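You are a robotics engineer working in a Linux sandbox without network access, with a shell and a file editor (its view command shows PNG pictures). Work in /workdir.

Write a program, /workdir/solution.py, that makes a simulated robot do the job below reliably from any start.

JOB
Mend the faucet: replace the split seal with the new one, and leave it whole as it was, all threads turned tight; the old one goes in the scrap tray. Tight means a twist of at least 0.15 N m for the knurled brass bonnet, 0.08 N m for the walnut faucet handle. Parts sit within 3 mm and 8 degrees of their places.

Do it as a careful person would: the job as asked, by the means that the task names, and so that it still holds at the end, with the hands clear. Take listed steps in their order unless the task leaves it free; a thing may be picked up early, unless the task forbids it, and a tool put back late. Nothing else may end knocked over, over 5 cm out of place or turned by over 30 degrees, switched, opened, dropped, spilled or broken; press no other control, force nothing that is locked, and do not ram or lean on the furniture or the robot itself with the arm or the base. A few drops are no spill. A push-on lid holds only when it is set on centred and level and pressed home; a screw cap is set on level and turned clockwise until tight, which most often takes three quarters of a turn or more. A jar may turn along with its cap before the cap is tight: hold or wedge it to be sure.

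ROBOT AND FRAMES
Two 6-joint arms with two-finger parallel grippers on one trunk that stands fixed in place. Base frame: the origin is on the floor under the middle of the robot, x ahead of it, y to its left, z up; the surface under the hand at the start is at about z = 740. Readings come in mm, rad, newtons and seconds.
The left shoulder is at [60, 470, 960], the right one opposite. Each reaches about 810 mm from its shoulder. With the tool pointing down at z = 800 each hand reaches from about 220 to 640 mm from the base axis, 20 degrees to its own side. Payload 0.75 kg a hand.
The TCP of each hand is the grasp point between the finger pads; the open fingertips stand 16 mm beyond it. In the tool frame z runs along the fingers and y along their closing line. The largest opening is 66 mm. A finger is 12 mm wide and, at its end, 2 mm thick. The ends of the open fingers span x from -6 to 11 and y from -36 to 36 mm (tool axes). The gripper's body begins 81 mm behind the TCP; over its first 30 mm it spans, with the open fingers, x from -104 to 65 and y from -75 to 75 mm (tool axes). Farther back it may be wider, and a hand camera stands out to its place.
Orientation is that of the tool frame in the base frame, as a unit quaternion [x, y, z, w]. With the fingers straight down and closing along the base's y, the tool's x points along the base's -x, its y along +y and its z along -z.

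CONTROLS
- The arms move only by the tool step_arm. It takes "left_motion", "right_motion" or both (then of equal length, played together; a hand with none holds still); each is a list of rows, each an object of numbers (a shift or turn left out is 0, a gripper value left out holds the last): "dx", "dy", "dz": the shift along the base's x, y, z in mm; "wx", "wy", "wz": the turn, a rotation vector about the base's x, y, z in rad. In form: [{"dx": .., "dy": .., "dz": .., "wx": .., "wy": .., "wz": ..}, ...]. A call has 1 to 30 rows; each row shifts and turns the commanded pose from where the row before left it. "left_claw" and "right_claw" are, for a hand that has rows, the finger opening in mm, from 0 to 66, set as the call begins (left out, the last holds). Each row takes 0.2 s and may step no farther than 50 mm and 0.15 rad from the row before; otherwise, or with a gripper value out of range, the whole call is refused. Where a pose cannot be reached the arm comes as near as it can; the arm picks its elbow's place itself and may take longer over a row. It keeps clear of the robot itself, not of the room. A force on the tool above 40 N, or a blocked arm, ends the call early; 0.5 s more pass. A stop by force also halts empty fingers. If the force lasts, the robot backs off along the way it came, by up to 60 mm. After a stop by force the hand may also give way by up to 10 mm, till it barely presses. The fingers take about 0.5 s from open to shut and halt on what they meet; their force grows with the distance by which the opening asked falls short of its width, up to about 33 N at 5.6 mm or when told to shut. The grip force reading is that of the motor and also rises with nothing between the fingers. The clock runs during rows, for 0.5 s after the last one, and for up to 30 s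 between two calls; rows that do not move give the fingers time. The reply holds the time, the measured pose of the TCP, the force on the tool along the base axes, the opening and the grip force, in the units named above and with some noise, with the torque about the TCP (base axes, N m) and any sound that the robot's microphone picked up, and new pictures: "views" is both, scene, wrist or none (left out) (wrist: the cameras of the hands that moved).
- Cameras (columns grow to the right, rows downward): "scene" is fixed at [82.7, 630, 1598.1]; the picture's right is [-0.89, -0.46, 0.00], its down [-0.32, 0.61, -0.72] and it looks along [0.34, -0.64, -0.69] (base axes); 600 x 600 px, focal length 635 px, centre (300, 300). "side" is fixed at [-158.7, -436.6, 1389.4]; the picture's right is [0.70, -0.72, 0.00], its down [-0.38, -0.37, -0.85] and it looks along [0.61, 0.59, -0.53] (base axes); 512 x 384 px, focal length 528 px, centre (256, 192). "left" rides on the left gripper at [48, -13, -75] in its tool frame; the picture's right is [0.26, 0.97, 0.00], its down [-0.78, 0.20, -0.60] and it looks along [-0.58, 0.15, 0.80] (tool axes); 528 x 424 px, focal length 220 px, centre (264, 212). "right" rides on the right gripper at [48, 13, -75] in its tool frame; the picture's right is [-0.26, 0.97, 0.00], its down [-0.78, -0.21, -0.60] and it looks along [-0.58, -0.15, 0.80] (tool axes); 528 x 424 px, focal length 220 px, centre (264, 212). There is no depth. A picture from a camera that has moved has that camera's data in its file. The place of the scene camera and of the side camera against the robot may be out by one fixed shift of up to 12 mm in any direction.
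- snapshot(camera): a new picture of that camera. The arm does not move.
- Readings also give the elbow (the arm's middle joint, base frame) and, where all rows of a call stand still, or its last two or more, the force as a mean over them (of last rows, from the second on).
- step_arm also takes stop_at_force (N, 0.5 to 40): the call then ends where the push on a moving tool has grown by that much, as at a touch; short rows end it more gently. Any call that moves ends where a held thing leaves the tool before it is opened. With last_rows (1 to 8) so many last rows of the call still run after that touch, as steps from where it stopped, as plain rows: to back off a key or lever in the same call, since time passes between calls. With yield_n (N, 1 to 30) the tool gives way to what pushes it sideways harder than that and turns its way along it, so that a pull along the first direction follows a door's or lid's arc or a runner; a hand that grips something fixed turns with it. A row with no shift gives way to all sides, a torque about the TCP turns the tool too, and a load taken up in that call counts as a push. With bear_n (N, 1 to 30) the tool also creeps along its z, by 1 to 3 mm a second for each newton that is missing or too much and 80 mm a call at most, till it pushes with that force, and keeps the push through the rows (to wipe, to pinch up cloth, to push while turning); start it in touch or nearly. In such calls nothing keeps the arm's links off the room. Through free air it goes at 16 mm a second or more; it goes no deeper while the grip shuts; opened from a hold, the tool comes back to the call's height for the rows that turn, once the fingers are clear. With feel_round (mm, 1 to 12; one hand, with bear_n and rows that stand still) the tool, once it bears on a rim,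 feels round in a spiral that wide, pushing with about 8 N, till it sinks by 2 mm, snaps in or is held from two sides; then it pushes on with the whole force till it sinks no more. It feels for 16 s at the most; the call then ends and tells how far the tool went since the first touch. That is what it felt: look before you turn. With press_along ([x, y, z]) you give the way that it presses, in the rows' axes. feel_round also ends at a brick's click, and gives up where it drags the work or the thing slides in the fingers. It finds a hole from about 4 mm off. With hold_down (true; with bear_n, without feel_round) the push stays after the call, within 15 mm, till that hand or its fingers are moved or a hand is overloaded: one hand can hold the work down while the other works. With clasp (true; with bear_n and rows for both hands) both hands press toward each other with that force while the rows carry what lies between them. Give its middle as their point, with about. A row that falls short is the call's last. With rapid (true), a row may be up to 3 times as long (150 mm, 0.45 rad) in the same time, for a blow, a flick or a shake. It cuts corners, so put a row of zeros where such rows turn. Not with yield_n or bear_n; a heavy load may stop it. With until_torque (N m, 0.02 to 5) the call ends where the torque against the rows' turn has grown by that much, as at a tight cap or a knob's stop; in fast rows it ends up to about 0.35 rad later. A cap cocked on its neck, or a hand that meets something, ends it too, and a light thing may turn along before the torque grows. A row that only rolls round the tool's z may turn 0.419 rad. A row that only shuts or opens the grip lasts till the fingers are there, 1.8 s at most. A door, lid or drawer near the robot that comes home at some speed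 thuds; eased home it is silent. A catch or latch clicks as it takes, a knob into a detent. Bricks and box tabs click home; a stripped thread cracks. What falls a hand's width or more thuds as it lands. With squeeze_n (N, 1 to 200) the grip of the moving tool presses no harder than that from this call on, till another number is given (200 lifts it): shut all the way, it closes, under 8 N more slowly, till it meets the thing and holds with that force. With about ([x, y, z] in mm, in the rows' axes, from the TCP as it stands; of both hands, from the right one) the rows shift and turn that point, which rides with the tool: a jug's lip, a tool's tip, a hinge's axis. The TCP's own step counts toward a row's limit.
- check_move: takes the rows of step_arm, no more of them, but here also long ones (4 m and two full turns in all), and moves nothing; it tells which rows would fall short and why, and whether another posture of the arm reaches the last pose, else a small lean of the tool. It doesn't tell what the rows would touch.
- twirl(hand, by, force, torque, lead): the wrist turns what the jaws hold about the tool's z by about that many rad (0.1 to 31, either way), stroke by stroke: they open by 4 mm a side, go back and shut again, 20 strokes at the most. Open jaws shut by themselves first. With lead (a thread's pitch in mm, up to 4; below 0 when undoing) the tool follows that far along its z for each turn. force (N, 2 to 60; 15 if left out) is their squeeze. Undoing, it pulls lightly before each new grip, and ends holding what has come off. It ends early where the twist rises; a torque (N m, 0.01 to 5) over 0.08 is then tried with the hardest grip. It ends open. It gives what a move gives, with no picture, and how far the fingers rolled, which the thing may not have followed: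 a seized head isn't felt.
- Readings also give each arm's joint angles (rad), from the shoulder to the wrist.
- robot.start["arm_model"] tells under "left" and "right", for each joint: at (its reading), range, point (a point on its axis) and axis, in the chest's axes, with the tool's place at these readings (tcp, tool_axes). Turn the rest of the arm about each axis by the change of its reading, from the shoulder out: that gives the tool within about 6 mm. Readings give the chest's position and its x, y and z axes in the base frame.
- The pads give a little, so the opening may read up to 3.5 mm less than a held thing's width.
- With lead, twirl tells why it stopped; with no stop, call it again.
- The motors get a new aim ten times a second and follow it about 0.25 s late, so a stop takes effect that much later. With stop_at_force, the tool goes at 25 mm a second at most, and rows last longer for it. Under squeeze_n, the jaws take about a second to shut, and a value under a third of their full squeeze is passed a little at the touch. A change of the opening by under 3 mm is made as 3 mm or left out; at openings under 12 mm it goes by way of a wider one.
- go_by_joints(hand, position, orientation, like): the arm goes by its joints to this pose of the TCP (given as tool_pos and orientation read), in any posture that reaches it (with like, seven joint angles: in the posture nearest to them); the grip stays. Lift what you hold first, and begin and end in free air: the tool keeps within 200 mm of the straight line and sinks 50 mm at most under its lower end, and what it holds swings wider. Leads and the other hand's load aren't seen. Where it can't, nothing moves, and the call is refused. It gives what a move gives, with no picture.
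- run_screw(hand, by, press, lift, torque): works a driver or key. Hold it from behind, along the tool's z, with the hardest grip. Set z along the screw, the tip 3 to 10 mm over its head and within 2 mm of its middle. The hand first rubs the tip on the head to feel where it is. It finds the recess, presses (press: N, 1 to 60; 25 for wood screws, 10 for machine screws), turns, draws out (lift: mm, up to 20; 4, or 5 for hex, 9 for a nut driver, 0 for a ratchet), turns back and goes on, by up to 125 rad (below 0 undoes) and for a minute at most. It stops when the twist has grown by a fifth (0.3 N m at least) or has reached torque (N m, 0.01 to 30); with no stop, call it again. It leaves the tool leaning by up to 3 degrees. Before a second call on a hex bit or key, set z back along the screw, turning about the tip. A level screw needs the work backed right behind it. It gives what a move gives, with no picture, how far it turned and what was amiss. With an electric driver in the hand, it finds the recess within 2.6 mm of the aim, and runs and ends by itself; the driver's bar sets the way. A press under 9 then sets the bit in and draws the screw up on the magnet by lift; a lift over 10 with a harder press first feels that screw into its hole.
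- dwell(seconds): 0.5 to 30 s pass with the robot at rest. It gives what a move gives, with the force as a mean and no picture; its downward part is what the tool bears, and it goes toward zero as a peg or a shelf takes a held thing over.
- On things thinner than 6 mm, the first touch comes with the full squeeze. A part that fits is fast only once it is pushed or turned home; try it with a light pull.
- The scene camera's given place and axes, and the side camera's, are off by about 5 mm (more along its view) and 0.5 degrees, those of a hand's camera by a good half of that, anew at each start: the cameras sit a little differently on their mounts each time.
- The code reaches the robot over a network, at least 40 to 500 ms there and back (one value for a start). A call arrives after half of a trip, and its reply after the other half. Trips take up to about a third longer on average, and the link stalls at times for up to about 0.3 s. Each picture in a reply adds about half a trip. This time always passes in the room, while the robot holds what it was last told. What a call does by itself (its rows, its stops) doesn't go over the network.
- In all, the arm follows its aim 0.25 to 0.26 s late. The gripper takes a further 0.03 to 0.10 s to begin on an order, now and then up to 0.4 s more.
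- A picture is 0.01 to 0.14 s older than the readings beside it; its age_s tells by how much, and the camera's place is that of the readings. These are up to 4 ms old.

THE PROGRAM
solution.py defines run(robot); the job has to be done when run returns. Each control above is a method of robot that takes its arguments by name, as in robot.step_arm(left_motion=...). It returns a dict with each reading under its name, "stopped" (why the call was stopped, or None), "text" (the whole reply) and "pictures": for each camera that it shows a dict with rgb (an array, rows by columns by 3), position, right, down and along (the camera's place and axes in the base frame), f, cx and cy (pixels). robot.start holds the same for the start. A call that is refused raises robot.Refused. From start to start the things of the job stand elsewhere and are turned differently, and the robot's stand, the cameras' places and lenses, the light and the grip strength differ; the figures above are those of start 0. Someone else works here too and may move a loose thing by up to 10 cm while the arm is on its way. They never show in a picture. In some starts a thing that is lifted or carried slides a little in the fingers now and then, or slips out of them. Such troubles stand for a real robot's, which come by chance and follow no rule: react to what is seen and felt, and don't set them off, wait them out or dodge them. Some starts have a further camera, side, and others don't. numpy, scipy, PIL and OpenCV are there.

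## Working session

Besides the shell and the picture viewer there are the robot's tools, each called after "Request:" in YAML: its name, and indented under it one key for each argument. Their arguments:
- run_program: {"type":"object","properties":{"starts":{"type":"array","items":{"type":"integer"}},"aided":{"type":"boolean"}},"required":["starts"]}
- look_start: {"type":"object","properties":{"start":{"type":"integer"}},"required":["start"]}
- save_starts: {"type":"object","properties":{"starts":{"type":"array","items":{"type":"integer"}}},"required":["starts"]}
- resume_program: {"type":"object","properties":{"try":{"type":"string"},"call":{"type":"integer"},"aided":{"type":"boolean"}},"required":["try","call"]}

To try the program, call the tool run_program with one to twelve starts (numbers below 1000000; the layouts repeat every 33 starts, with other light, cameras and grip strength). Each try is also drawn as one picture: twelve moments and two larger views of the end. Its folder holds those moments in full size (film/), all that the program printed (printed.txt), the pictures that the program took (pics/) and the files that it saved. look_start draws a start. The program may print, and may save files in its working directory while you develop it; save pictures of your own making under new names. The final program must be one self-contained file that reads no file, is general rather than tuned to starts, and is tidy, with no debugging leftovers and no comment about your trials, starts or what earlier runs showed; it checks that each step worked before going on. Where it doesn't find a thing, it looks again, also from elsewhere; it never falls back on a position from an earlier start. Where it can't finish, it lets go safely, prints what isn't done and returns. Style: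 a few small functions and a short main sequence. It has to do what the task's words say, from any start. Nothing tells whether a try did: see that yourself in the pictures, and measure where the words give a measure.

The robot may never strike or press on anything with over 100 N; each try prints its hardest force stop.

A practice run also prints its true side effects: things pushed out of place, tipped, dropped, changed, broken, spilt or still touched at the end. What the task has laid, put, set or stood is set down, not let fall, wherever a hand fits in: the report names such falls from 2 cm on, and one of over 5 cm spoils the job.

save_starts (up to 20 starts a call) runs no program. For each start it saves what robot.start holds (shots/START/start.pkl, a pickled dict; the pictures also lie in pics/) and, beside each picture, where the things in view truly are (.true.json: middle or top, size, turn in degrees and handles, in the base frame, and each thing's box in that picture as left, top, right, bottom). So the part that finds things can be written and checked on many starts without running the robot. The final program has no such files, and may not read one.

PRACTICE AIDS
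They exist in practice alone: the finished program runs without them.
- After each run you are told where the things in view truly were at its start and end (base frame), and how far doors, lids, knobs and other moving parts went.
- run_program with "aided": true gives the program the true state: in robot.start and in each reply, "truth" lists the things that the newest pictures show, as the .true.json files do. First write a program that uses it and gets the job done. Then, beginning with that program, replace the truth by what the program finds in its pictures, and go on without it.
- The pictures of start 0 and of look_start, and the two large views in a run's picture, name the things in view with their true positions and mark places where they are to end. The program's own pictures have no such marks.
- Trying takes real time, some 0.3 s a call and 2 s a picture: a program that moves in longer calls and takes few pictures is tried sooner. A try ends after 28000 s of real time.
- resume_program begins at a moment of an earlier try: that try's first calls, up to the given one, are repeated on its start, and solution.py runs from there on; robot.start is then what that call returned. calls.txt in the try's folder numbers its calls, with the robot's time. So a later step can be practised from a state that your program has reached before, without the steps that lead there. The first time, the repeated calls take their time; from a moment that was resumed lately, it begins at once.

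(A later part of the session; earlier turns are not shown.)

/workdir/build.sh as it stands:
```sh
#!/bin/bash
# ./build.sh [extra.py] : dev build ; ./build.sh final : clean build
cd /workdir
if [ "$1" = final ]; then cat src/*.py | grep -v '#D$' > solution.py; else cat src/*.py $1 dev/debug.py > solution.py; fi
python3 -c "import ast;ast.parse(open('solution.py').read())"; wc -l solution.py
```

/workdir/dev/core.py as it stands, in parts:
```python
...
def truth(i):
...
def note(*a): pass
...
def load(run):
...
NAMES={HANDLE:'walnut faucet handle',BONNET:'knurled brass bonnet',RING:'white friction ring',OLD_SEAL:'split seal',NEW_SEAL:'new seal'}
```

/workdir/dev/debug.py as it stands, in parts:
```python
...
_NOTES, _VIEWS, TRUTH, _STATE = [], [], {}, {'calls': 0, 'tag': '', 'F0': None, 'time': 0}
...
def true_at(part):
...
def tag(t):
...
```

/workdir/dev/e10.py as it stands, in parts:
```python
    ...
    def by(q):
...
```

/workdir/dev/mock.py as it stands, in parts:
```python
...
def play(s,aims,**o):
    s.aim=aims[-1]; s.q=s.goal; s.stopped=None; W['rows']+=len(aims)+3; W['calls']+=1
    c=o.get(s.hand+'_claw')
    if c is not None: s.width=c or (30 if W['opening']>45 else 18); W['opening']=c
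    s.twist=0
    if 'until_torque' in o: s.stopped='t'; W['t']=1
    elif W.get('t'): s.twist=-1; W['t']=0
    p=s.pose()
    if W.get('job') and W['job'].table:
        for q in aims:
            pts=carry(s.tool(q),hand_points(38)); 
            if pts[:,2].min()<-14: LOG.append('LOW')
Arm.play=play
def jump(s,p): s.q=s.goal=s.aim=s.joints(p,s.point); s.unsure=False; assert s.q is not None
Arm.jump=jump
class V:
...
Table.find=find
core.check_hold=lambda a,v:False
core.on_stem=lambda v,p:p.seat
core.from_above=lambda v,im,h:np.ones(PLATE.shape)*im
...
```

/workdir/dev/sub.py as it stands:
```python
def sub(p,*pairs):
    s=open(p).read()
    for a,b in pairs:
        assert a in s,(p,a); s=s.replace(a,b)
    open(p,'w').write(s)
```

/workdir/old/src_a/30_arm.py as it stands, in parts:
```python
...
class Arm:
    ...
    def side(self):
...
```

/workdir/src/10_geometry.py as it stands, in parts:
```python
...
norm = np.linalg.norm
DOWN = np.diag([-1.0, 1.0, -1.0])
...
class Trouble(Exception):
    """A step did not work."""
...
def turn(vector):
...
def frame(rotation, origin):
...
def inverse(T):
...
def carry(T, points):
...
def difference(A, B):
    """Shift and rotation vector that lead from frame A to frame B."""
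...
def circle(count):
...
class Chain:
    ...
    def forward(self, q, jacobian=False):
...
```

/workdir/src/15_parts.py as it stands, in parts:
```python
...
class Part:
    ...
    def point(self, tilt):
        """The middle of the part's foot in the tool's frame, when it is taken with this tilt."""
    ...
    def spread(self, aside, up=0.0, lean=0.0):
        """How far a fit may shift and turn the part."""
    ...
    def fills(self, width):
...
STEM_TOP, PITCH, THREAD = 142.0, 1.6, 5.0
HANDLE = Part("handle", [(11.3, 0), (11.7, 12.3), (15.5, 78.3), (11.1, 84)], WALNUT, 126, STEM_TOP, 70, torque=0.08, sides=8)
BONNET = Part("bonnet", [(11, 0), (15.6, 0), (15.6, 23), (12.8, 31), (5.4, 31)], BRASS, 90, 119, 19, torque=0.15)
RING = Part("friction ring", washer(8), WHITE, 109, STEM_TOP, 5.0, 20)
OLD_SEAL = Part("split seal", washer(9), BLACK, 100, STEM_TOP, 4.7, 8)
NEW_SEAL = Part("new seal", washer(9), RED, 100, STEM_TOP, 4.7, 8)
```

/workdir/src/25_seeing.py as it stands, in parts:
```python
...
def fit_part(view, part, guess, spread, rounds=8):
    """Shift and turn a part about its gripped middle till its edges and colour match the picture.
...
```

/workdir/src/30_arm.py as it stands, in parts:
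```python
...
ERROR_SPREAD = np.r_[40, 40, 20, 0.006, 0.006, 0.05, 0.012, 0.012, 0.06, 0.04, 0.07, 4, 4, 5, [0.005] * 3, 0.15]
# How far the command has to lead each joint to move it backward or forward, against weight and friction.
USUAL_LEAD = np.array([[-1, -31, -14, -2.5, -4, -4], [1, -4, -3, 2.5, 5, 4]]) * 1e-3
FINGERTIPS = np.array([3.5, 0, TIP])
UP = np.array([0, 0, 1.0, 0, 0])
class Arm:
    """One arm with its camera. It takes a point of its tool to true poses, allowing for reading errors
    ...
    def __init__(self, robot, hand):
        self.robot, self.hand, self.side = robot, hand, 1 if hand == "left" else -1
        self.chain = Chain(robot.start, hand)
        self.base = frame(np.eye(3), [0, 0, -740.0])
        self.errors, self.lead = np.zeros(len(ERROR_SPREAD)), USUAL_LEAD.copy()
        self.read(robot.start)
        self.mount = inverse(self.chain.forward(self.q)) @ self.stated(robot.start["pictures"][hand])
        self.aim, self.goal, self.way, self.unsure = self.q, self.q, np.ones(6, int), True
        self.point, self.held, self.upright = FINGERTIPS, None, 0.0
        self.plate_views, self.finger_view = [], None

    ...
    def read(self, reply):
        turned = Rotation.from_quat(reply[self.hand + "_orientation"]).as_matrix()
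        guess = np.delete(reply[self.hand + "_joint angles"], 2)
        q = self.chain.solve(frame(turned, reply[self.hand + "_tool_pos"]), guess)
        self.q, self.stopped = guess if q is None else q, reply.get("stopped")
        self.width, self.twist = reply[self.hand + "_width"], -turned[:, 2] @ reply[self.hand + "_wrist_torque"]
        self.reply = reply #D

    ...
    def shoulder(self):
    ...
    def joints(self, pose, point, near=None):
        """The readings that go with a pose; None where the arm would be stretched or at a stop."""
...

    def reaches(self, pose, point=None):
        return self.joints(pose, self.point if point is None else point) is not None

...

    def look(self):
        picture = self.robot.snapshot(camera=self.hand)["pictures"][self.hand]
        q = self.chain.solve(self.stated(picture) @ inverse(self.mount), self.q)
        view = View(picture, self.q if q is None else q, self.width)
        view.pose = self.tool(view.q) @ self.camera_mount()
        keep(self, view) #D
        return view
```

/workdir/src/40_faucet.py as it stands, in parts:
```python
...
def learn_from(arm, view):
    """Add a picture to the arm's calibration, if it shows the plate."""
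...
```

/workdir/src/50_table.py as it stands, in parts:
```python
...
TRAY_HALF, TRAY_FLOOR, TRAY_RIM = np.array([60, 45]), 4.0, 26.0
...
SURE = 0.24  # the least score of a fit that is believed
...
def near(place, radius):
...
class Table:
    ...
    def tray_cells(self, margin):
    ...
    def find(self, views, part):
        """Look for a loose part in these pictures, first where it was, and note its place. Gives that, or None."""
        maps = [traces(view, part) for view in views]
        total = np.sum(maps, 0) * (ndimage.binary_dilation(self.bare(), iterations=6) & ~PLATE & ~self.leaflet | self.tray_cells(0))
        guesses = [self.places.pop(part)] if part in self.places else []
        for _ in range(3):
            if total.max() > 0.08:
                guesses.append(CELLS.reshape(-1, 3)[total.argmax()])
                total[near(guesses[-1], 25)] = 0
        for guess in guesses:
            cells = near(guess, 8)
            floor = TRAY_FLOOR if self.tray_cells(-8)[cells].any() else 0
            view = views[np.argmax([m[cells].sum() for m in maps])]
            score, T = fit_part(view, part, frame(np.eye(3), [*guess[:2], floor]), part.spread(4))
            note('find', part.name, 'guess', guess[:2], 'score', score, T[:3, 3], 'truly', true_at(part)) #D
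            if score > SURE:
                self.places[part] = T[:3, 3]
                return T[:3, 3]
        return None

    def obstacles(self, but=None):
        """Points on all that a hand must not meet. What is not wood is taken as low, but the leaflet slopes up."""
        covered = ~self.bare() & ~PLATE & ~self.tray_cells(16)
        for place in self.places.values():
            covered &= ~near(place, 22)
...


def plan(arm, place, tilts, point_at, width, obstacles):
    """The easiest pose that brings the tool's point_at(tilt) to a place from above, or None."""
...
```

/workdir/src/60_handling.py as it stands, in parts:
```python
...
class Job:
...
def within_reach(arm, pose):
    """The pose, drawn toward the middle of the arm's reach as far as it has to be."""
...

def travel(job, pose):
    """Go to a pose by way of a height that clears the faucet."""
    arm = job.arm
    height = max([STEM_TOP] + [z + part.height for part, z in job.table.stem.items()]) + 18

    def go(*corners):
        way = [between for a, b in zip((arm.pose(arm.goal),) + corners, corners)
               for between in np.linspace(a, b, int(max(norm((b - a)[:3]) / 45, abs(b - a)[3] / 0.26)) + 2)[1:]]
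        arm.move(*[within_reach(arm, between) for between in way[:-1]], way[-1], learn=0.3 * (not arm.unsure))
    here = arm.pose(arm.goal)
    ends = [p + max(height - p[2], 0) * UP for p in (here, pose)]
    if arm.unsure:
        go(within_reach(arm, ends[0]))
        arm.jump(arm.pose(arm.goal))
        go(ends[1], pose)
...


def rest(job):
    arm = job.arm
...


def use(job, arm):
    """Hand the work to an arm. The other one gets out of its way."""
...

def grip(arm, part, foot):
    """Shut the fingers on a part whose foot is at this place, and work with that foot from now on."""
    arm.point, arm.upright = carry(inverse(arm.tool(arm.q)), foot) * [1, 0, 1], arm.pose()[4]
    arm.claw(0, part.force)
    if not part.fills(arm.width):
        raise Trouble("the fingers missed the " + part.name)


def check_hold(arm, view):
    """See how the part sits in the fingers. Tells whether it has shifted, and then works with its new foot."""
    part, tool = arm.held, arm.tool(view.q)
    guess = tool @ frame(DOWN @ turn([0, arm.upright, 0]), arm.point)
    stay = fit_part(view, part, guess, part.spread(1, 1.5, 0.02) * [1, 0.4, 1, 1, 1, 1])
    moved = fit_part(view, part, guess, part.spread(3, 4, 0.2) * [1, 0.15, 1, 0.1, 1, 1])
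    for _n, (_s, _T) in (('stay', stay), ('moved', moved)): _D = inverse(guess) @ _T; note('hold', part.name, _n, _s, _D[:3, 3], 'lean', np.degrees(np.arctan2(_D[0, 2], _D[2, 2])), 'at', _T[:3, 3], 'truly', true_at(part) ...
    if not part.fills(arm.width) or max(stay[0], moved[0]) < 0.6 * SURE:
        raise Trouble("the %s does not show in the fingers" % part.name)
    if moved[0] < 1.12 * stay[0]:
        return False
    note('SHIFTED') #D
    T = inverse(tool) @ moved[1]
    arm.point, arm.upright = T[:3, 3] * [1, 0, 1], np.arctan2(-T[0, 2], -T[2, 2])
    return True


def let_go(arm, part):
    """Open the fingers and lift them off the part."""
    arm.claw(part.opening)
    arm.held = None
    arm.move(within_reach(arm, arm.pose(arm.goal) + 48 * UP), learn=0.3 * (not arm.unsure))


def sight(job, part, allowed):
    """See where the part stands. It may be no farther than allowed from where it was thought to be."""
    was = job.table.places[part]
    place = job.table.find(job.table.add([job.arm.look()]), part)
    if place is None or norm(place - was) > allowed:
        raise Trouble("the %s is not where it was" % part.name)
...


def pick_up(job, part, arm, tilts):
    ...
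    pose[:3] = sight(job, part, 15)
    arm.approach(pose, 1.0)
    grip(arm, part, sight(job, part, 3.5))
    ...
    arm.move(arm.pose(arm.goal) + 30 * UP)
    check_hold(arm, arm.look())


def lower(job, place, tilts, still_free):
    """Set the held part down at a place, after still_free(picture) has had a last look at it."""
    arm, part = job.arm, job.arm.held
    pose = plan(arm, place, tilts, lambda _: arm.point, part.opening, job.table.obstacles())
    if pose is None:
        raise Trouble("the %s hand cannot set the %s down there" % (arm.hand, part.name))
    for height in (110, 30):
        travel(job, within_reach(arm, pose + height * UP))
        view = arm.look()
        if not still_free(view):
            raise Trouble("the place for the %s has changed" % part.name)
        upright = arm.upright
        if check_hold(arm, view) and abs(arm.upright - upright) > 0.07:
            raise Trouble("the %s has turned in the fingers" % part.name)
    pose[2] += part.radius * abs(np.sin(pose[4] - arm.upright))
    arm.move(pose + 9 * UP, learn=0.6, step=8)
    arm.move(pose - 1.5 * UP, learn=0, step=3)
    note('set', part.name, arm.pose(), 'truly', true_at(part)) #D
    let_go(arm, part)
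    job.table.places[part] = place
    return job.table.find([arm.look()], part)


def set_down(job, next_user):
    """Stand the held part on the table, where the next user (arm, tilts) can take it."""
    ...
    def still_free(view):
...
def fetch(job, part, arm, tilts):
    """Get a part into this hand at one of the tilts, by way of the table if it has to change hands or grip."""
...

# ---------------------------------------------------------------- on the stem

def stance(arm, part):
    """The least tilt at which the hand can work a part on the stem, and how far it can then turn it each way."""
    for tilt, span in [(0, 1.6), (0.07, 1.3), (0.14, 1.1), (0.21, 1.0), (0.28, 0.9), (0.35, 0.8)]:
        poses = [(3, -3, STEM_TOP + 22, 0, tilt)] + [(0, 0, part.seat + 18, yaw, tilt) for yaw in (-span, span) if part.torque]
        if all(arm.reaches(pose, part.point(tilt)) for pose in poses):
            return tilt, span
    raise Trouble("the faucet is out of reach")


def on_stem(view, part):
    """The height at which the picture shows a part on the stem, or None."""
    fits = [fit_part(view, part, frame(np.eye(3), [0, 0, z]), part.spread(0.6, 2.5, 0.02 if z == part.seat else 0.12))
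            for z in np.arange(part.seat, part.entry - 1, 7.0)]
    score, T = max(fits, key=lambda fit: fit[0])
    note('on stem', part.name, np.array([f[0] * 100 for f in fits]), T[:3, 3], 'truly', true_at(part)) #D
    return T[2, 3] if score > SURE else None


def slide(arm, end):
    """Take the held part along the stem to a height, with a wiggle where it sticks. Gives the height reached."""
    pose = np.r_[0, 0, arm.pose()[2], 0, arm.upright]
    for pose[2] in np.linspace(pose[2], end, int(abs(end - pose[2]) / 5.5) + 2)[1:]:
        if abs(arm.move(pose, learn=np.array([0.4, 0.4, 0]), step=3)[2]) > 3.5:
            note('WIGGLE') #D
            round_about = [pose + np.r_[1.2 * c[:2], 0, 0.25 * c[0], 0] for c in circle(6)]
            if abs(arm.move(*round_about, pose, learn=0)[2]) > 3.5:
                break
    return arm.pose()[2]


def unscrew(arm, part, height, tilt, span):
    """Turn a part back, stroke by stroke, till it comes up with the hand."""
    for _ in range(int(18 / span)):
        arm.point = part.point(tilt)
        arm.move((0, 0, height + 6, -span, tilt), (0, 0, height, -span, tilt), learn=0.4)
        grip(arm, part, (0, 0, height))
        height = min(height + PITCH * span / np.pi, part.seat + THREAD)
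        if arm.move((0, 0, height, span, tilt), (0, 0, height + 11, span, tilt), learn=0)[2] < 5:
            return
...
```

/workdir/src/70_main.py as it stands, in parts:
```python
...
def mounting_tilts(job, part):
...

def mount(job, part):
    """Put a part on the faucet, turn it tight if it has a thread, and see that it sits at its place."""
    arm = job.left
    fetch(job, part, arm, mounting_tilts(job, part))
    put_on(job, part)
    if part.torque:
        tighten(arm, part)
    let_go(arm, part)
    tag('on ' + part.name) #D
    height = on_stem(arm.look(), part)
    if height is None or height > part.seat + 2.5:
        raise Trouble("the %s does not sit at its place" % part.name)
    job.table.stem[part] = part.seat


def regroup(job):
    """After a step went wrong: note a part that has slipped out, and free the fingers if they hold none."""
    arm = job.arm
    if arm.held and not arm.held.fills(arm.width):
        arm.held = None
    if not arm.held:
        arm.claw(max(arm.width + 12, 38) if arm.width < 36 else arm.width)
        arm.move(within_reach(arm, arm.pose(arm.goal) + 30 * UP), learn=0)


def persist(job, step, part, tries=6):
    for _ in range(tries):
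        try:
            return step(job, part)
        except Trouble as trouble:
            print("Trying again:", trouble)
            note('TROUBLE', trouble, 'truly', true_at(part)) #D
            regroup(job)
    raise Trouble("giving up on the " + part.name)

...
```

```bash
cd /workdir && cat runs/019_start0/printed.txt | cut -c1-200 | head -90; ls runs/019_start0/
```

```text
start [472.  113.3 857.3] roll -1.52 F [-13.6  11.6   1.4] T [-0.35 -0.52 -0.02] w 31.0  [([470.0, 110.0], -77.0, 834.0)]
0 [471.9 113.3 857.4] roll -1.52 F [-12.4  11.2  -1.7] T [-0.31 -0.53 -0.06] w 31.0  [([470.0, 110.0], -77.0, 834.0)]
1 [471.4 113.5 858.1] roll -1.52 F [-9.9  9.3 -2. ] T [-0.19 -0.33 -0.01] w 31.0  [([470.0, 110.0], -77.0, 835.0)]
2 [471.3 113.8 859.6] roll -1.52 F [-7.6  6.3 -2.9] T [-0.13 -0.27  0.02] w 31.0  [([469.0, 110.0], -77.0, 836.0)]
3 [471.2 113.9 861.2] roll -1.52 F [ 8.7 -7.4  0.8] T [0.22 0.22 0.02] w 31.0  [([469.0, 111.0], -77.0, 838.0)]
4 [471.2 113.9 861.2] roll -1.52 F [ 4.4 -4.  -4.4] T [-0.16 -0.26  0.02] w 31.0  [([469.0, 111.0], -77.0, 838.0)]
5 [471.1 114.  861.2] roll -1.53 F [ 0.8 -1.5 -6.7] T [-0.12 -0.23 -0.01] w 31.0  [([469.0, 111.0], -77.0, 838.0)]
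6 [471.  114.  862.2] roll -1.53 F [ 2.2 -1.  -8.9] T [-0.11 -0.16 -0.01] w 31.0  [([469.0, 111.0], -77.0, 839.0)]
7 [471.  114.  864.4] roll -1.53 F [ 1.5 -0.8 -8.4] T [-0.1  -0.23 -0.01] w 31.0  [([469.0, 111.0], -77.0, 841.0)]
8 [470.8 113.7 866.7] roll -1.53 F [ 3.4 -1.3 -9.6] T [-0.23 -0.15  0.02] w 31.0  [([469.0, 111.0], -77.0, 843.0)]
9 [470.8 113.8 868.2] roll -1.53 F [ 4.4 -3.2 -9.3] T [-0.19 -0.17  0.03] w 31.0  [([469.0, 111.0], -77.0, 845.0)]
10 [471.  113.6 871.7] roll -1.53 F [ 1.3 -1.1 -8.3] T [-0.2  -0.22 -0.01] w 31.0  [([469.0, 111.0], -77.0, 848.0)]
11 [470.9 113.6 871.8] roll -1.53 F [  6.1  -5.2 -10.5] T [-0.15 -0.22 -0.02] w 31.0  [([469.0, 111.0], -77.0, 848.0)]
12 [471.1 113.7 873.3] roll -1.53 F [  6.9  -5.8 -11.4] T [-0.21 -0.21  0.03] w 31.0  [([469.0, 111.0], -77.0, 850.0)]
13 [470.8 113.7 876.1] roll -1.53 F [ 10.   -8.9 -11.2] T [-0.18 -0.15  0.01] w 31.0  [([469.0, 111.0], -77.0, 853.0)]
14 [469.4 115.1 881.7] roll -1.53 F [ 2.7 -1.  -7.9] T [-0.23 -0.22  0.02] w 31.0  [([467.0, 112.0], -77.0, 858.0)]
15 [469.  115.7 883. ] roll -1.53 F [ 4.3 -2.8 -8.1] T [-0.22 -0.22 -0.02] w 31.0  [([467.0, 113.0], -77.0, 859.0)]
16 [470.1 114.6 888.3] roll -1.53 F [ 1.9 -1.7 -7.3] T [-0.24 -0.25 -0.02] w 31.0  [([468.0, 112.0], -77.0, 865.0)]
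17 [469.8 115.1 889.9] roll -1.53 F [ 4.6 -3.8 -8.4] T [-0.26 -0.24  0.  ] w 31.0  [([467.0, 112.0], -77.0, 866.0)]
18 [469.5 114.8 892.5] roll -1.53 F [ 4.3 -3.9 -7.9] T [-0.24 -0.24 -0.03] w 31.0  [([467.0, 112.0], -77.0, 869.0)]
19 [469.8 115.  894.9] roll -1.53 F [ 3.6 -2.9 -7. ] T [-0.22 -0.25 -0.02] w 31.0  [([467.0, 112.0], -77.0, 871.0)]
20 [470.4 114.4 898.7] roll -1.53 F [ 5.9 -4.3 -6.3] T [-0.17 -0.16  0.  ] w 31.0  [([468.0, 111.0], -77.0, 875.0)]
21 [470.  114.6 901.6] roll -1.53 F [ 4.8 -3.6 -7.4] T [-0.25 -0.23  0.  ] w 31.0  [([468.0, 112.0], -77.0, 878.0)]
22 [470.  114.7 904.1] roll -1.53 F [ 4.3 -3.5 -7.4] T [-0.26 -0.26  0.03] w 31.0  [([468.0, 112.0], -77.0, 880.0)]
23 [470.6 114.1 909.7] roll -1.53 F [ 2.4 -1.8 -7.6] T [-0.24 -0.2  -0.03] w 31.0  [([468.0, 111.0], -77.0, 886.0)]
24 [470.8 113.8 912.5] roll -1.53 F [ 1.3 -0.5 -7.6] T [-0.24 -0.24  0.01] w 31.0  [([469.0, 111.0], -77.0, 889.0)]
25 [471.  113.7 915.8] roll -1.53 F [ 2.  -1.  -7.4] T [-0.24 -0.21 -0.02] w 31.0  [([469.0, 111.0], -77.0, 892.0)]
calls.txt
film
film.png
pics
printed.txt
solution.py
```

```bash
cd /workdir && mkdir -p old && cp -r src old/src_run017 && python3 - <<'EOF'
import sys; sys.path.insert(0,'dev')
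from sub import sub
s=open('src/30_arm.py').read()
a=s.index('    def reaches(self'); b=s.index('    def look(self)')
s=s[:a]+'''    def reaches(self, pose, point=None, bend=0.0):
        q = self.joints(pose, self.point if point is None else point)
        return q is not None and q[2] > bend

    def aim_for(self, goal, way):
        """Make these joint angles the goal. Gives the command that takes the joints there from the way they come."""
        self.goal, self.way = goal, way
        return goal + LEAD[0] + way * (LEAD[1] - LEAD[0]) + self.trim

    def order(self, control, **arguments):
        """Give an order and read the reply. A stop is trouble, unless it was asked for."""
        try:
            self.read(control(**arguments))
        except self.robot.Refused as refusal:
            raise Trouble("the %s arm refused an order (%s)" % (self.hand, refusal))
        if self.stopped:
            note('STOP', self.stopped, self.pose(), self.width, '|', self.reply['text'][:260].replace('\\n', ' ')) #D
            self.aim = self.aim_for(self.q, 0.5)
            if "until_torque" not in arguments:
                raise Trouble("the %s arm was stopped (%s)" % (self.hand, self.stopped))

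    def play(self, aims, **options):
        """Command a series of joint angles as rows."""
        frames = [self.chain.forward(aim) for aim in [self.aim] + aims]
        rows = []
        for a, b in zip(frames, frames[1:]):
            step = difference(a, b)
            count = int(max(norm(step[:3]) / 48, norm(step[3:]) / 0.145)) + 1
            rows += [dict(zip(("dx", "dy", "dz", "wx", "wy", "wz"), (step / count).tolist()))] * count
        self.aim = aims[-1]
        for first in range(0, len(rows), 30):
            self.order(self.robot.step_arm, **{self.hand + "_motion": rows[first:first + 30]}, **options)
            if self.stopped:
                break

    def swing(self, aim):
        """Command joint angles directly, which is more exact than rows are."""
        T = self.chain.forward(aim)
        try:
            self.order(self.robot.go_by_joints, hand=self.hand, position=T[:3, 3].tolist(), like=np.insert(aim, 2, 0).tolist(),
                       orientation=Rotation.from_matrix(T[:3, :3]).as_quat().tolist())
            self.aim = aim
        except Trouble:
            note('SWING REFUSED', _tb.format_exc()[-300:]) #D
            if self.stopped:
                raise
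            self.play([aim] * 3)

    def solved(self, pose, near=None):
        goal = self.joints(pose, self.point, near)
        if goal is None:
            raise Trouble("the %s arm does not reach that far" % self.hand)
        return goal

    def jump(self, pose):
        self.swing(self.aim_for(self.solved(pose), 0.5))

    def move(self, *poses, **options):
        """Go straight from pose to pose. Gives by how much the last one was missed."""
        start, aims = self.pose(self.goal), []
        for pose in np.array(poses, float):
            count = int(max(norm((pose - start)[:3]) / 25, norm((pose - start)[3:]) / 0.13)) + 1
            for between in np.linspace(start, pose, count + 1)[1:]:
                goal = self.solved(between, self.goal)
                aims.append(self.aim_for(goal, np.clip(self.way + 5 * (goal - self.goal) / (LEAD[1] - LEAD[0]), 0, 1)))
            start = pose
        self.play(aims + aims[-1:], **options)
        note('move', self.hand[0], pose, 'miss', pose[:3] - self.pose()[:3], 'way', self.way, 'dq', (goal - self.q) * 1e3, 'Fz', self.push, 'tw', self.twist, 'w', self.width) #D
        return pose[:3] - self.pose()[:3]

    def ease(self):
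        """Let the arm stand where it is, pushing to no side."""
        self.play([self.aim_for(self.q, 0.5)])

    def approach(self, pose, across, up):
        """Come down to a pose, with every joint from the same side each time, till it is met that closely."""
        goal = self.solved(pose, self.goal)
        J = self.chain.forward(goal, True)[1]
        for _ in range(8):
            aim = self.aim_for(goal, 1.0 * (RUN_UP < 0))
            self.swing(aim + RUN_UP)
            self.swing(aim)
            _m = pose[:3] - self.pose()[:3] #D
            self.ease()
            miss = pose[:3] - self.pose()[:3]
            wanted = np.r_[0.6 * miss @ self.base[:3, :3], np.zeros(9)]
            step = np.linalg.lstsq(np.r_[J[:3], 80 * J[3:], 40 * np.eye(6)], wanted, rcond=None)[0]
            self.trim = np.clip(self.trim + step, -0.012, 0.012)
            note('approach', _ + 1, pose, 'first', _m, 'miss', miss, 'dq', (goal - self.q) * 1e3, 'trim', self.trim * 1e3, 't', _STATE['time']) #D
            if norm(miss[:2]) < across and abs(miss[2]) < up:
                break

    def claw(self, opening, force=200):
        _p = self.pose() #D
        self.play([self.aim] * (2 if opening else 6), squeeze_n=force, **{self.hand + "_claw": float(opening)})
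        note('claw', opening, force, 'w', self.width, self.reply[self.hand + '_grasp_force'], 'moved', (self.pose() - _p)[:3]) #D

'''+s[b:]
open('src/30_arm.py','w').write(s)
sub('src/30_arm.py',
('USUAL_LEAD = np.array([[-1, -31, -14, -2.5, -4, -4], [1, -4, -3, 2.5, 5, 4]]) * 1e-3\n',
 'LEAD = np.array([[-1, -31, -14, -2.5, -4, -4], [1, -6, -3, 2.5, 5, 4]]) * 1e-3\nRUN_UP = np.array([-8, -42, -24, 17, 34, -20]) * 1e-3  # the joints begin an exact approach this far from its end\n'),
('self.errors, self.lead = np.zeros(len(ERROR_SPREAD)), USUAL_LEAD.copy()','self.errors, self.trim = np.zeros(len(ERROR_SPREAD)), np.zeros(6)'),
('self.aim, self.goal, self.way, self.unsure = self.q, self.q, np.ones(6, int), True','self.aim = self.aim_for(self.q, 0.5)'),
('        self.reply = reply #D','        self.push = reply[self.hand + "_ft_force"][2]\n        self.reply = reply #D'))
sub('src/15_parts.py',('STEM_TOP, 5.0, 20)','STEM_TOP, 5.8, 20)'),('BLACK, 100, STEM_TOP, 4.7','BLACK, 100, STEM_TOP, 5.3'))
EOF
cat > dev/an16.py <<'EOF'
from core import *
class R:
    def __init__(s,i): s.start=pickle.load(open(f'/workdir/shots/{i}/start.pkl','rb'))
for i in (9,1,2,0,31,4,12):
    a=Arm(R(i),'left'); th=truth(i); a.base=frame(np.eye(3),-np.array([*th[NAMES[HANDLE]]['centre'][:2],740]))
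    print(i,'%.0f'%norm(a.shoulder()[:2]))
    for p in (HANDLE,BONNET,RING):
        out=[]
        for tilt,span in [(0,1.6),(.15,1.0),(.25,.9),(.35,.8),(.45,.8)]:
            e=lambda z,y:(lambda q:0 if q is None else q[2])(a.joints((0,0,z,y,tilt),p.point(tilt)))
            out.append('%.2f: %.2f %.2f %.2f'%(tilt,e(160,0),min(e(160,span),e(160,-span)),min(e(p.seat+22,span),e(p.seat+22,-span))))
        print('  ',p.name[:6],' | '.join(out))
EOF
python3 dev/an16.py
```

```text
9 485
   handle 0.00: 1.20 1.20 1.24 | 0.15: 1.38 1.30 1.33 | 0.25: 1.49 1.39 1.42 | 0.35: 1.60 1.48 1.51 | 0.45: 1.70 1.56 1.58
   bonnet 0.00: 1.32 1.32 1.40 | 0.15: 1.49 1.41 1.49 | 0.25: 1.60 1.49 1.57 | 0.35: 1.70 1.59 1.65 | 0.45: 1.79 1.65 1.71
   fricti 0.00: 1.31 1.33 1.38 | 0.15: 1.49 1.42 1.46 | 0.25: 1.60 1.50 1.54 | 0.35: 1.70 1.59 1.63 | 0.45: 1.80 1.66 1.70
1 509
   handle 0.00: 1.04 1.04 1.08 | 0.15: 1.25 1.16 1.19 | 0.25: 1.37 1.25 1.28 | 0.35: 1.48 1.36 1.39 | 0.45: 1.59 1.44 1.46
   bonnet 0.00: 1.17 1.18 1.26 | 0.15: 1.36 1.28 1.36 | 0.25: 1.48 1.37 1.44 | 0.35: 1.59 1.47 1.54 | 0.45: 1.69 1.54 1.60
   fricti 0.00: 1.16 1.19 1.24 | 0.15: 1.36 1.28 1.33 | 0.25: 1.48 1.37 1.42 | 0.35: 1.59 1.47 1.52 | 0.45: 1.70 1.55 1.59
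2 514
   handle 0.00: 1.00 1.01 1.04 | 0.15: 1.22 1.12 1.16 | 0.25: 1.34 1.22 1.25 | 0.35: 1.46 1.33 1.36 | 0.45: 1.57 1.41 1.44
   bonnet 0.00: 1.14 1.14 1.23 | 0.15: 1.34 1.25 1.33 | 0.25: 1.45 1.34 1.41 | 0.35: 1.56 1.44 1.51 | 0.45: 1.66 1.51 1.58
   fricti 0.00: 1.13 1.15 1.21 | 0.15: 1.33 1.25 1.30 | 0.25: 1.46 1.34 1.39 | 0.35: 1.57 1.45 1.49 | 0.45: 1.68 1.52 1.56
0 546
   handle 0.00: 0.70 0.71 0.76 | 0.15: 1.00 0.88 0.92 | 0.25: 1.15 1.01 1.04 | 0.35: 1.29 1.14 1.17 | 0.45: 1.41 1.23 1.26
   bonnet 0.00: 0.89 0.89 1.00 | 0.15: 1.14 1.03 1.12 | 0.25: 1.27 1.14 1.22 | 0.35: 1.40 1.26 1.33 | 0.45: 1.51 1.34 1.41
   fricti 0.00: 0.87 0.91 0.97 | 0.15: 1.13 1.03 1.09 | 0.25: 1.28 1.15 1.20 | 0.35: 1.40 1.27 1.31 | 0.45: 1.52 1.35 1.39
31 555
   handle 0.00: 0.57 0.58 0.65 | 0.15: 0.92 0.79 0.83 | 0.25: 1.09 0.93 0.97 | 0.35: 1.23 1.08 1.11 | 0.45: 1.36 1.18 1.21
   bonnet 0.00: 0.80 0.80 0.92 | 0.15: 1.07 0.95 1.05 | 0.25: 1.21 1.07 1.16 | 0.35: 1.34 1.20 1.28 | 0.45: 1.46 1.29 1.36
   fricti 0.00: 0.78 0.82 0.89 | 0.15: 1.07 0.96 1.02 | 0.25: 1.22 1.08 1.14 | 0.35: 1.35 1.21 1.26 | 0.45: 1.47 1.30 1.34
4 580
   handle 0.00: 0.00 0.00 0.00 | 0.15: 0.66 0.00 0.50 | 0.25: 0.89 0.68 0.73 | 0.35: 1.07 0.88 0.92 | 0.45: 1.21 1.00 1.03
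   bonnet 0.00: 0.00 0.00 0.64 | 0.15: 0.86 0.70 0.83 | 0.25: 1.04 0.86 0.97 | 0.35: 1.19 1.02 1.11 | 0.45: 1.32 1.12 1.20
   fricti 0.00: 0.00 0.00 0.59 | 0.15: 0.85 0.70 0.79 | 0.25: 1.04 0.87 0.94 | 0.35: 1.20 1.03 1.09 | 0.45: 1.33 1.14 1.18
12 584
   handle 0.00: 0.00 0.00 0.00 | 0.15: 0.60 0.00 0.00 | 0.25: 0.85 0.62 0.68 | 0.35: 1.03 0.83 0.88 | 0.45: 1.19 0.96 1.00
   bonnet 0.00: 0.00 0.00 0.57 | 0.15: 0.81 0.64 0.78 | 0.25: 1.00 0.82 0.93 | 0.35: 1.16 0.99 1.08 | 0.45: 1.29 1.09 1.17
   fricti 0.00: 0.00 0.00 0.51 | 0.15: 0.81 0.64 0.74 | 0.25: 1.01 0.83 0.90 | 0.35: 1.17 1.00 1.05 | 0.45: 1.31 1.10 1.15
```

```bash
cd /workdir && python3 - <<'EOF'
import sys; sys.path.insert(0,'dev')
from sub import sub
s=open('src/60_handling.py').read()
a=s.index('def travel(job'); b=s.index('def rest(job)')
s=s[:a]+'''def travel(job, pose):
    """Go to a pose, by way of a height that clears the faucet unless it is close by."""
    arm = job.arm
    corners = [arm.pose(arm.goal), pose]
    if norm((pose - corners[0])[:2]) > 25 or abs(pose - corners[0])[3] > 0.5:
        height = max([STEM_TOP] + [z + part.height for part, z in job.table.stem.items()]) + 20
        corners[1:1] = [p + max(height - p[2], 0) * UP for p in corners]
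    way = [between for a, b in zip(corners, corners[1:])
           for between in np.linspace(a, b, int(max(norm((b - a)[:3]) / 45, abs(b - a)[3] / 0.26)) + 2)[1:]]
    arm.move(*[within_reach(arm, between) for between in way[:-1]], pose)


'''+s[b:]
a=s.index('def grip(arm'); b=s.index('def sight(job')
s=s[:a]+'''def grip(arm, part, foot):
    """Shut the fingers on a part whose foot is at this place, and work with that foot from now on."""
    arm.claw(0, part.force)
    arm.point, arm.upright = carry(inverse(arm.tool(arm.q)), foot) * [1, 0, 1], arm.pose()[4]
    note('grip', part.name, 'point', arm.point, 'wanted', part.point(arm.upright), 'truly', true_at(part)) #D
    if not part.fills(arm.width):
        raise Trouble("the fingers missed the " + part.name)


def check_hold(arm):
    """See how the part sits in the fingers, and work with that from now on. Gives the picture."""
    part, view = arm.held, arm.look()
    tool, squash = arm.tool(view.q), min(1.0, (arm.width + 1) / (2 * part.radius))
    guess = tool @ frame(DOWN @ turn([0, arm.upright, 0]) * [1, squash, 1], arm.point)
    stay = fit_part(view, part, guess, part.spread(1, 1.5, 0.02) * [1, 0.4, 1, 1, 1, 1])
    moved = fit_part(view, part, guess, part.spread(3, 2 + part.height / 9, 0.2) * [1, 0.15, 1, 0.1, 1, 1])
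    for _n, (_s, _T) in (('stay', stay), ('moved', moved)): _D = np.linalg.inv(guess) @ _T; note('hold', part.name, _n, _s, _D[:3, 3], 'lean', np.degrees(np.arctan2(_D[0, 2], _D[2, 2])), 'at', _T[:3, 3], 'truly', true_at(part)) #D
    if not part.fills(arm.width) or max(stay[0], moved[0]) < 0.6 * SURE:
        raise Trouble("the %s does not show in the fingers" % part.name)
    T = inverse(tool) @ stay[1]
    if moved[0] > 1.12 * stay[0]:
        note('SHIFTED') #D
        T = inverse(tool) @ moved[1]
        arm.upright = np.arctan2(-T[0, 2], -T[2, 2])
    arm.point = T[:3, 3] * [1, 0, 1]
    return view


def let_go(arm, opening, lift=48):
    """Open the fingers and lift them off the part."""
    arm.ease()
    arm.claw(opening)
    arm.held = None
    arm.move(within_reach(arm, arm.pose(arm.goal) + lift * UP))


'''+s[b:]
a=s.index('def lower(job'); b=s.index('def set_down(job')
s=s[:a]+'''def lower(job, place, tilts, still_free):
    """Set the held part down at a place, after still_free(picture) has had a last look at it."""
    arm, part = job.arm, job.arm.held
    pose = plan(arm, place, tilts, lambda _: arm.point, part.opening, job.table.obstacles())
    if pose is None:
        raise Trouble("the %s hand cannot set the %s down there" % (arm.hand, part.name))
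    for height in (110, 30):
        travel(job, within_reach(arm, pose + height * UP))
        if not still_free(check_hold(arm)):
            raise Trouble("the place for the %s has changed" % part.name)
        if part.torque and abs(arm.upright - pose[4]) > 0.07:
            raise Trouble("the %s has turned in the fingers" % part.name)
    pose[2] += part.radius * abs(np.sin(pose[4] - arm.upright))
    arm.approach(pose + 7 * UP, 2.5, 2.5)
    for depth in (2, 5, 8):
        if arm.move(pose - depth * UP)[2] < -1.5:
            break
    note('set', part.name, arm.pose(), 'truly', true_at(part)) #D
    let_go(arm, part.opening)
    job.table.places[part] = place
    return job.table.find([arm.look()], part)


'''+s[b:]
a=s.index('# ---------------------------------------------------------------- on the stem')
s=s[:a]+'''# ---------------------------------------------------------------- on the stem

def stance(arm, part):
    """The least tilt at which the hand can work a part on the stem, and how far it can then turn it each way."""
    for tilt, span in [(0, 1.6), (0.15, 1.0), (0.25, 0.9), (0.35, 0.8), (0.45, 0.8)]:
        yaws = (-span, span) if part.torque else (0,)
        if all(arm.reaches((0, 0, STEM_TOP + 18, yaw, tilt), part.point(tilt), 0.78) for yaw in yaws):
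            return tilt, span
    raise Trouble("the faucet is out of reach")


def see_on_stem(job, part):
    """Make sure that the part is on the stem, and correct its height if that is far off."""
    arm, stem, view = job.left, job.table.stem, job.left.look()
    learn_from(arm, view)
    fits = [fit_part(view, part, frame(np.eye(3), [0, 0, z]), part.spread(0.6, 2.5, 0.02 if z == part.seat else 0.12))
            for z in np.arange(part.seat, part.entry - 1, 7.0)]
    score, T = max(fits, key=lambda fit: fit[0])
    note('on stem', part.name, np.array([f[0] * 100 for f in fits]), T[:3, 3], 'thought', stem[part], 'truly', true_at(part)) #D
    if score < 1.4 * SURE:
        del stem[part]
        raise Trouble("the %s is not on the stem" % part.name)
    if abs(T[2, 3] - stem[part]) > 6:
        stem[part] = max(T[2, 3], part.seat)


def reach_for(job, part):
    """Bring the open left hand over a part on the stem."""
    arm = job.left
    use(job, arm)
    tilt = stance(arm, part)[0]
    note('stance', *stance(arm, part)) #D
    arm.claw(part.opening)
    arm.point = part.point(tilt)
    travel(job, np.array([0, 0, min(job.table.stem[part] + 45, STEM_TOP + 18), 0, tilt]))
    see_on_stem(job, part)


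def grip_on_stem(job, part, yaw):
    """Bring the open fingers round a part on the stem, and shut them."""
    arm = job.left
    pose = np.array([0, 0, job.table.stem[part], yaw, stance(arm, part)[0]])
    arm.point = part.point(pose[4])
    arm.move(pose + 9 * UP)
    arm.approach(pose, *((2, 1.5) if part.torque else (1.2, 0.7)))
    if not part.torque: arm.look() #D
    grip(arm, part, pose[:3])


def slide(arm, end, most, wiggles=0):
    """Take the gripped part along the stem to a height, with at most that force. Tells whether it got there."""
    pose = arm.pose(arm.goal) * [0, 0, 1, 1, 0] + [0, 0, 0, 0, arm.upright]
    way = np.sign(end - pose[2])
    while way * (end - arm.pose()[2]) > 0:
        pose[2] += 5 * way
        lag = way * arm.move(pose)[2]
        pose[:2] = np.clip(pose[:2] - 0.4 * arm.pose()[:2], -4, 4)
        while (-way * arm.push > most or lag > 17) and way * (end - arm.pose()[2]) > 0:
            if not wiggles:
                return False
            note('WIGGLE') #D
            wiggles, most = wiggles - 1, most + 2.5
            lag = way * arm.move(*[pose + np.r_[1.3 * c[:2], 0, -0.033 * i, 0] for i, c in enumerate(circle(6))], pose - [0, 0, 0, 0.2, 0])[2]
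            pose[3] -= 0.2
    return True


def stroke(job, part, yaw, pull, torque):
    """Turn the gripped part to a yaw, pulling or pushing by so many mm, till the twist grows by the torque."""
    arm, stem = job.left, job.table.stem
    start = np.r_[0, 0, stem[part] + pull, arm.pose()[3], arm.upright]
    end = start + (yaw - start[3]) * np.array([0, 0, PITCH / (2 * np.pi), 1, 0])
    arm.move(start)
    arm.move(end, **{"until_torque": torque} if torque else {})
    stem[part] = np.clip(stem[part] + (arm.pose()[3] - start[3]) * PITCH / (2 * np.pi), part.seat, part.seat + THREAD)
    note('stroke', part.name, start[3], arm.pose()[3], 'height', stem[part], 'truly', true_at(part)) #D


def unscrew(job, part):
    """Turn a part back, stroke by stroke, till it comes up with the hand."""
    arm, span = job.left, stance(job.left, part)[1]
    for count in range(int(18 / span)):
        grip_on_stem(job, part, -span)
        stroke(job, part, span, *((11, 0.25) if count else (0, 0.6)))
        if count and slide(arm, job.table.stem[part] + 9, 18):
            return
        arm.move((0, 0, min(arm.pose()[2], job.table.stem[part] + 3), *arm.pose()[3:]))
        let_go(arm, part.opening, 9)
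    raise Trouble("the %s does not come loose" % part.name)


def tighten(job, part):
    """Screw the gripped part down, stroke by stroke, till the wrist feels more than the twist that it needs."""
    arm, span = job.left, stance(job.left, part)[1]
    tag('screw ' + part.name) #D
    for _ in range(int(20 / span)):
        stroke(job, part, -span, -2.5, part.torque)
        for _ in range(7 if arm.stopped else 0):
            if arm.pose(arm.goal)[3] < -span - 0.2:
                break
            arm.move((0, 0, job.table.stem[part], arm.pose(arm.goal)[3] - 0.07, arm.upright))
            if arm.twist > part.torque + 0.16:
                if job.table.stem[part] < part.seat + 1.5:
                    return
                note('TIGHT TOO SOON') #D
                break
        let_go(arm, part.opening, 9)
        grip_on_stem(job, part, span)
    raise Trouble("the %s does not get tight" % part.name)


def take_off(job, part):
    """Take the topmost part off the stem."""
    arm = job.left
    tag('take ' + part.name) #D
    reach_for(job, part)
    if part.torque:
        unscrew(job, part)
    else:
        grip_on_stem(job, part, 0)
    if not slide(arm, STEM_TOP + 8, 14, 4) or not part.fills(arm.width):
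        raise Trouble("the %s sticks on the stem" % part.name)
    arm.held = part
    del job.table.stem[part]
    check_hold(arm)


def put_on(job, part):
    """Bring the held part over the stem and slide it down."""
    arm, end = job.left, part.seat + THREAD * bool(part.torque)
    tag('put ' + part.name) #D
    travel(job, np.array([0, 0, STEM_TOP + 14, 0, arm.upright]))
    learn_from(arm, check_hold(arm))
    for _ in range(3):
        point = arm.point
        arm.move((0, 0, part.entry + 13, 0, arm.upright))
        arm.approach(np.array([0, 0, part.entry + 4, 0, arm.upright]), 0.6, 1.5)
        check_hold(arm)
        if norm((arm.point - point) * [1, 1, 0.3]) < 0.6:
            break
    if not slide(arm, end + 2.5, 9, 4):
        arm.look() #D
        slide(arm, STEM_TOP + 8, 14, 4)
        raise Trouble("the %s does not go down the stem" % part.name)
    arm.held, job.table.stem[part] = None, end
'''
open('src/60_handling.py','w').write(s)
sub('src/60_handling.py',
('arm.approach(pose, 1.0)','arm.move(pose + 9 * UP)\n    arm.approach(pose, 0.9, 0.9)'),
('    check_hold(arm, arm.look())','    check_hold(arm)'))
s=open('src/70_main.py').read()
a=s.index('def mount(job'); b=s.index('def persist(job')
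s=s[:a]+'''def mount(job, part):
    """Put a part on the faucet, turn it tight if it has a thread, and see that it sits at its place."""
    arm, stem = job.left, job.table.stem
    if part in stem:
        reach_for(job, part)
        grip_on_stem(job, part, 0)
    else:
        fetch(job, part, arm, mounting_tilts(job, part))
        put_on(job, part)
    if part.torque:
        slide(arm, stem[part] - 2, 7)
        tighten(job, part)
    elif slide(arm, part.seat + 2.5, 9, 4):
        slide(arm, part.seat - 1.5, 9)
        stem[part] = part.seat
    let_go(arm, part.opening)
    tag('on ' + part.name) #D
    see_on_stem(job, part)
    if stem[part] > part.seat + 1.5:
        raise Trouble("the %s does not sit at its place" % part.name)


def regroup(job):
    """After a step went wrong: note a part that has slipped out, and free the fingers if they hold none."""
    arm = job.arm
    if arm.held and not arm.held.fills(arm.width):
        if norm(arm.pose()[:2]) < 6:
            job.table.stem[arm.held] = arm.held.seat + THREAD * bool(arm.held.torque)
        arm.held = None
    if not arm.held:
        let_go(arm, max(arm.width + 12, 38) if arm.width < 36 else arm.width, 30)


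'''+s[b:]
open('src/70_main.py','w').write(s)
s=open('src/50_table.py').read()
a=s.index('        for guess in guesses:'); b=s.index('    def obstacles(self')
s=s[:a]+'''        for guess in guesses:
            cells = near(guess, 8)
            floor = TRAY_FLOOR if self.tray_cells(-8)[cells].any() else 0
            view = views[np.argmax([m[cells].sum() for m in maps])]
            score, T = fit_part(view, part, frame(np.eye(3), [*guess[:2], floor]), part.spread(4))
            note('find', part.name, 'guess', guess[:2], 'score', score, T[:3, 3], 'truly', true_at(part)) #D
            if score > 1.75 * SURE:
                self.places[part] = T[:3, 3]
                return T[:3, 3]
        return None

'''+s[b:]
open('src/50_table.py','w').write(s)
sub('dev/mock.py',
("s.twist=-1; W['t']=0","s.twist=1; W['t']=0"),
("    s.twist=0\n","    s.twist=0; s.push=0\n"),
("def jump(s,p): s.q=s.goal=s.aim=s.joints(p,s.point); s.unsure=False; assert s.q is not None\nArm.jump=jump","Arm.swing=lambda s,aim:play(s,[aim])"),
("core.check_hold=lambda a,v:False","core.check_hold=lambda a:a.look()"),
("core.on_stem=lambda v,p:p.seat","core.see_on_stem=lambda j,p:0"))
EOF
time python3 dev/mock.py 0 3 4 12 7 2>&1 | cut -c1-400
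```

```text
0 [470. 110.] 15 0s 0.15 | te('approach', _ + 1, pose, 'first', _m, 'miss', miss, 'dq', (goal - self.q) * 1e3, 'trim', self.trim * 1e3, 't', _STATE['time']) #D
                                                                                                                        ^^^^^^
NameError: name '_STATE' is not defined

3 [370.  60.] 15 0s 0.00 | te('approach', _ + 1, pose, 'first', _m, 'miss', miss, 'dq', (goal - self.q) * 1e3, 'trim', self.trim * 1e3, 't', _STATE['time']) #D
                                                                                                                        ^^^^^^
NameError: name '_STATE' is not defined

4 [470.  60.] 15 0s 0.35 | te('approach', _ + 1, pose, 'first', _m, 'miss', miss, 'dq', (goal - self.q) * 1e3, 'trim', self.trim * 1e3, 't', _STATE['time']) #D
                                                                                                                        ^^^^^^
NameError: name '_STATE' is not defined

12 [420.  10.] 15 0s 0.35 | te('approach', _ + 1, pose, 'first', _m, 'miss', miss, 'dq', (goal - self.q) * 1e3, 'trim', self.trim * 1e3, 't', _STATE['time']) #D
                                                                                                                        ^^^^^^
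NameError: name '_STATE' is not defined

7 [420. 110.] 15 0s 0.00 | te('approach', _ + 1, pose, 'first', _m, 'miss', miss, 'dq', (goal - self.q) * 1e3, 'trim', self.trim * 1e3, 't', _STATE['time']) #D
                                                                                                                        ^^^^^^
NameError: name '_STATE' is not defined

real	0m1.327s
user	0m1.303s
sys	0m0.114s
```

```bash
cd /workdir && echo "_STATE={'time':0}" >> dev/core.py && time python3 dev/mock.py 2>&1 | cut -c1-300
```

```text
0 [470. 110.] 368 4s 0.15 | 0.00 | 0.00 | 0.00
1 [420. 110.] 382 4s 0.00 | 0.00 | 0.00 | 0.00 | set split seal | survey | set new seal
2 [370.  60.] 381 4s 0.00 | 0.00 | 0.00 | 0.00 | set split seal | survey | set new seal
3 [370.  60.] 363 5s 0.00 | 0.00 | 0.00 | 0.00 | set split seal | survey
4 [470.  60.] 462 4s 0.35 | 0.25 | 0.15 | 0.15 | set split seal | survey
5 [470.  60.] 463 4s 0.35 | 0.25 | 0.15 | 0.15 | set split seal | survey
6 [370.  60.] 383 6s 0.00 | 0.00 | 0.00 | 0.00 | set split seal | survey | set new seal
7 [420. 110.] 383 6s 0.00 | 0.00 | 0.00 | 0.00 | set split seal | survey | set new seal
8 [470. 160.] 363 4s 0.00 | 0.00 | 0.00 | 0.00 | survey | set new seal
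9 [470. 210.] 336 3s 0.00 | 0.00 | 0.00 | 0.00
10 [370.  60.] 364 4s 0.00 | 0.00 | 0.00 | 0.00 | set split seal | survey
11 [470.  60.] 462 5s 0.35 | 0.25 | 0.15 | 0.15 | set split seal | survey
12 [420.  10.] 482 6s 0.35 | 0.25 | 0.15 | 0.15 | set split seal | survey | set new seal
13 [420. 110.] 363 4s 0.00 | 0.00 | 0.00 | 0.00 | set split seal | survey
14 [470. 160.] 354 4s 0.00 | 0.00 | 0.00 | 0.00 | set new seal
15 [470.  60.] 463 4s 0.35 | 0.25 | 0.15 | 0.15 | set split seal | survey
16 [420. 110.] 383 5s 0.00 | 0.00 | 0.00 | 0.00 | set split seal | survey | set new seal
17 [470.  60.] 462 4s 0.35 | 0.25 | 0.15 | 0.15 | set split seal | survey
18 [470.  60.] 462 4s 0.35 | 0.25 | 0.15 | 0.15 | set split seal | survey
19 [370.  60.] 382 5s 0.00 | 0.00 | 0.00 | 0.00 | set split seal | survey | set new seal
20 [470. 210.] 336 3s 0.00 | 0.00 | 0.00 | 0.00
21 [420.  10.] 481 5s 0.35 | 0.25 | 0.15 | 0.15 | set split seal | survey | set new seal
22 [470.  60.] 462 4s 0.35 | 0.25 | 0.15 | 0.15 | set split seal | survey
23 [370.  60.] 382 5s 0.00 | 0.00 | 0.00 | 0.00 | set split seal | survey | set new seal
24 [470.  60.] 462 4s 0.35 | 0.25 | 0.15 | 0.15 | set split seal | survey
25 [370.  60.] 363 4s 0.00 | 0.00 | 0.00 | 0.00 | set split seal | survey
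26 [470.  60.] 481 5s 0.35 | 0.25 | 0.15 | 0.15 | set split seal | survey | set new seal
27 [470.  60.] 463 4s 0.35 | 0.25 | 0.15 | 0.15 | set split seal | survey
28 [420. 110.] 363 4s 0.00 | 0.00 | 0.00 | 0.00 | set split seal | survey
29 [370.  60.] 364 5s 0.00 | 0.00 | 0.00 | 0.00 | set split seal | survey
30 [420.  10.] 463 6s 0.35 | 0.25 | 0.15 | 0.15 | set split seal | survey
31 [370.  10.] 396 5s 0.15 | 0.00 | 0.15 | 0.15 | set split seal | survey
32 [470. 160.] 364 5s 0.00 | 0.00 | 0.00 | 0.00 | survey | set new seal
real	2m29.720s
user	2m28.906s
sys	0m0.780s
```

```bash
cd /workdir && ./build.sh
```

```text
1311 solution.py
```

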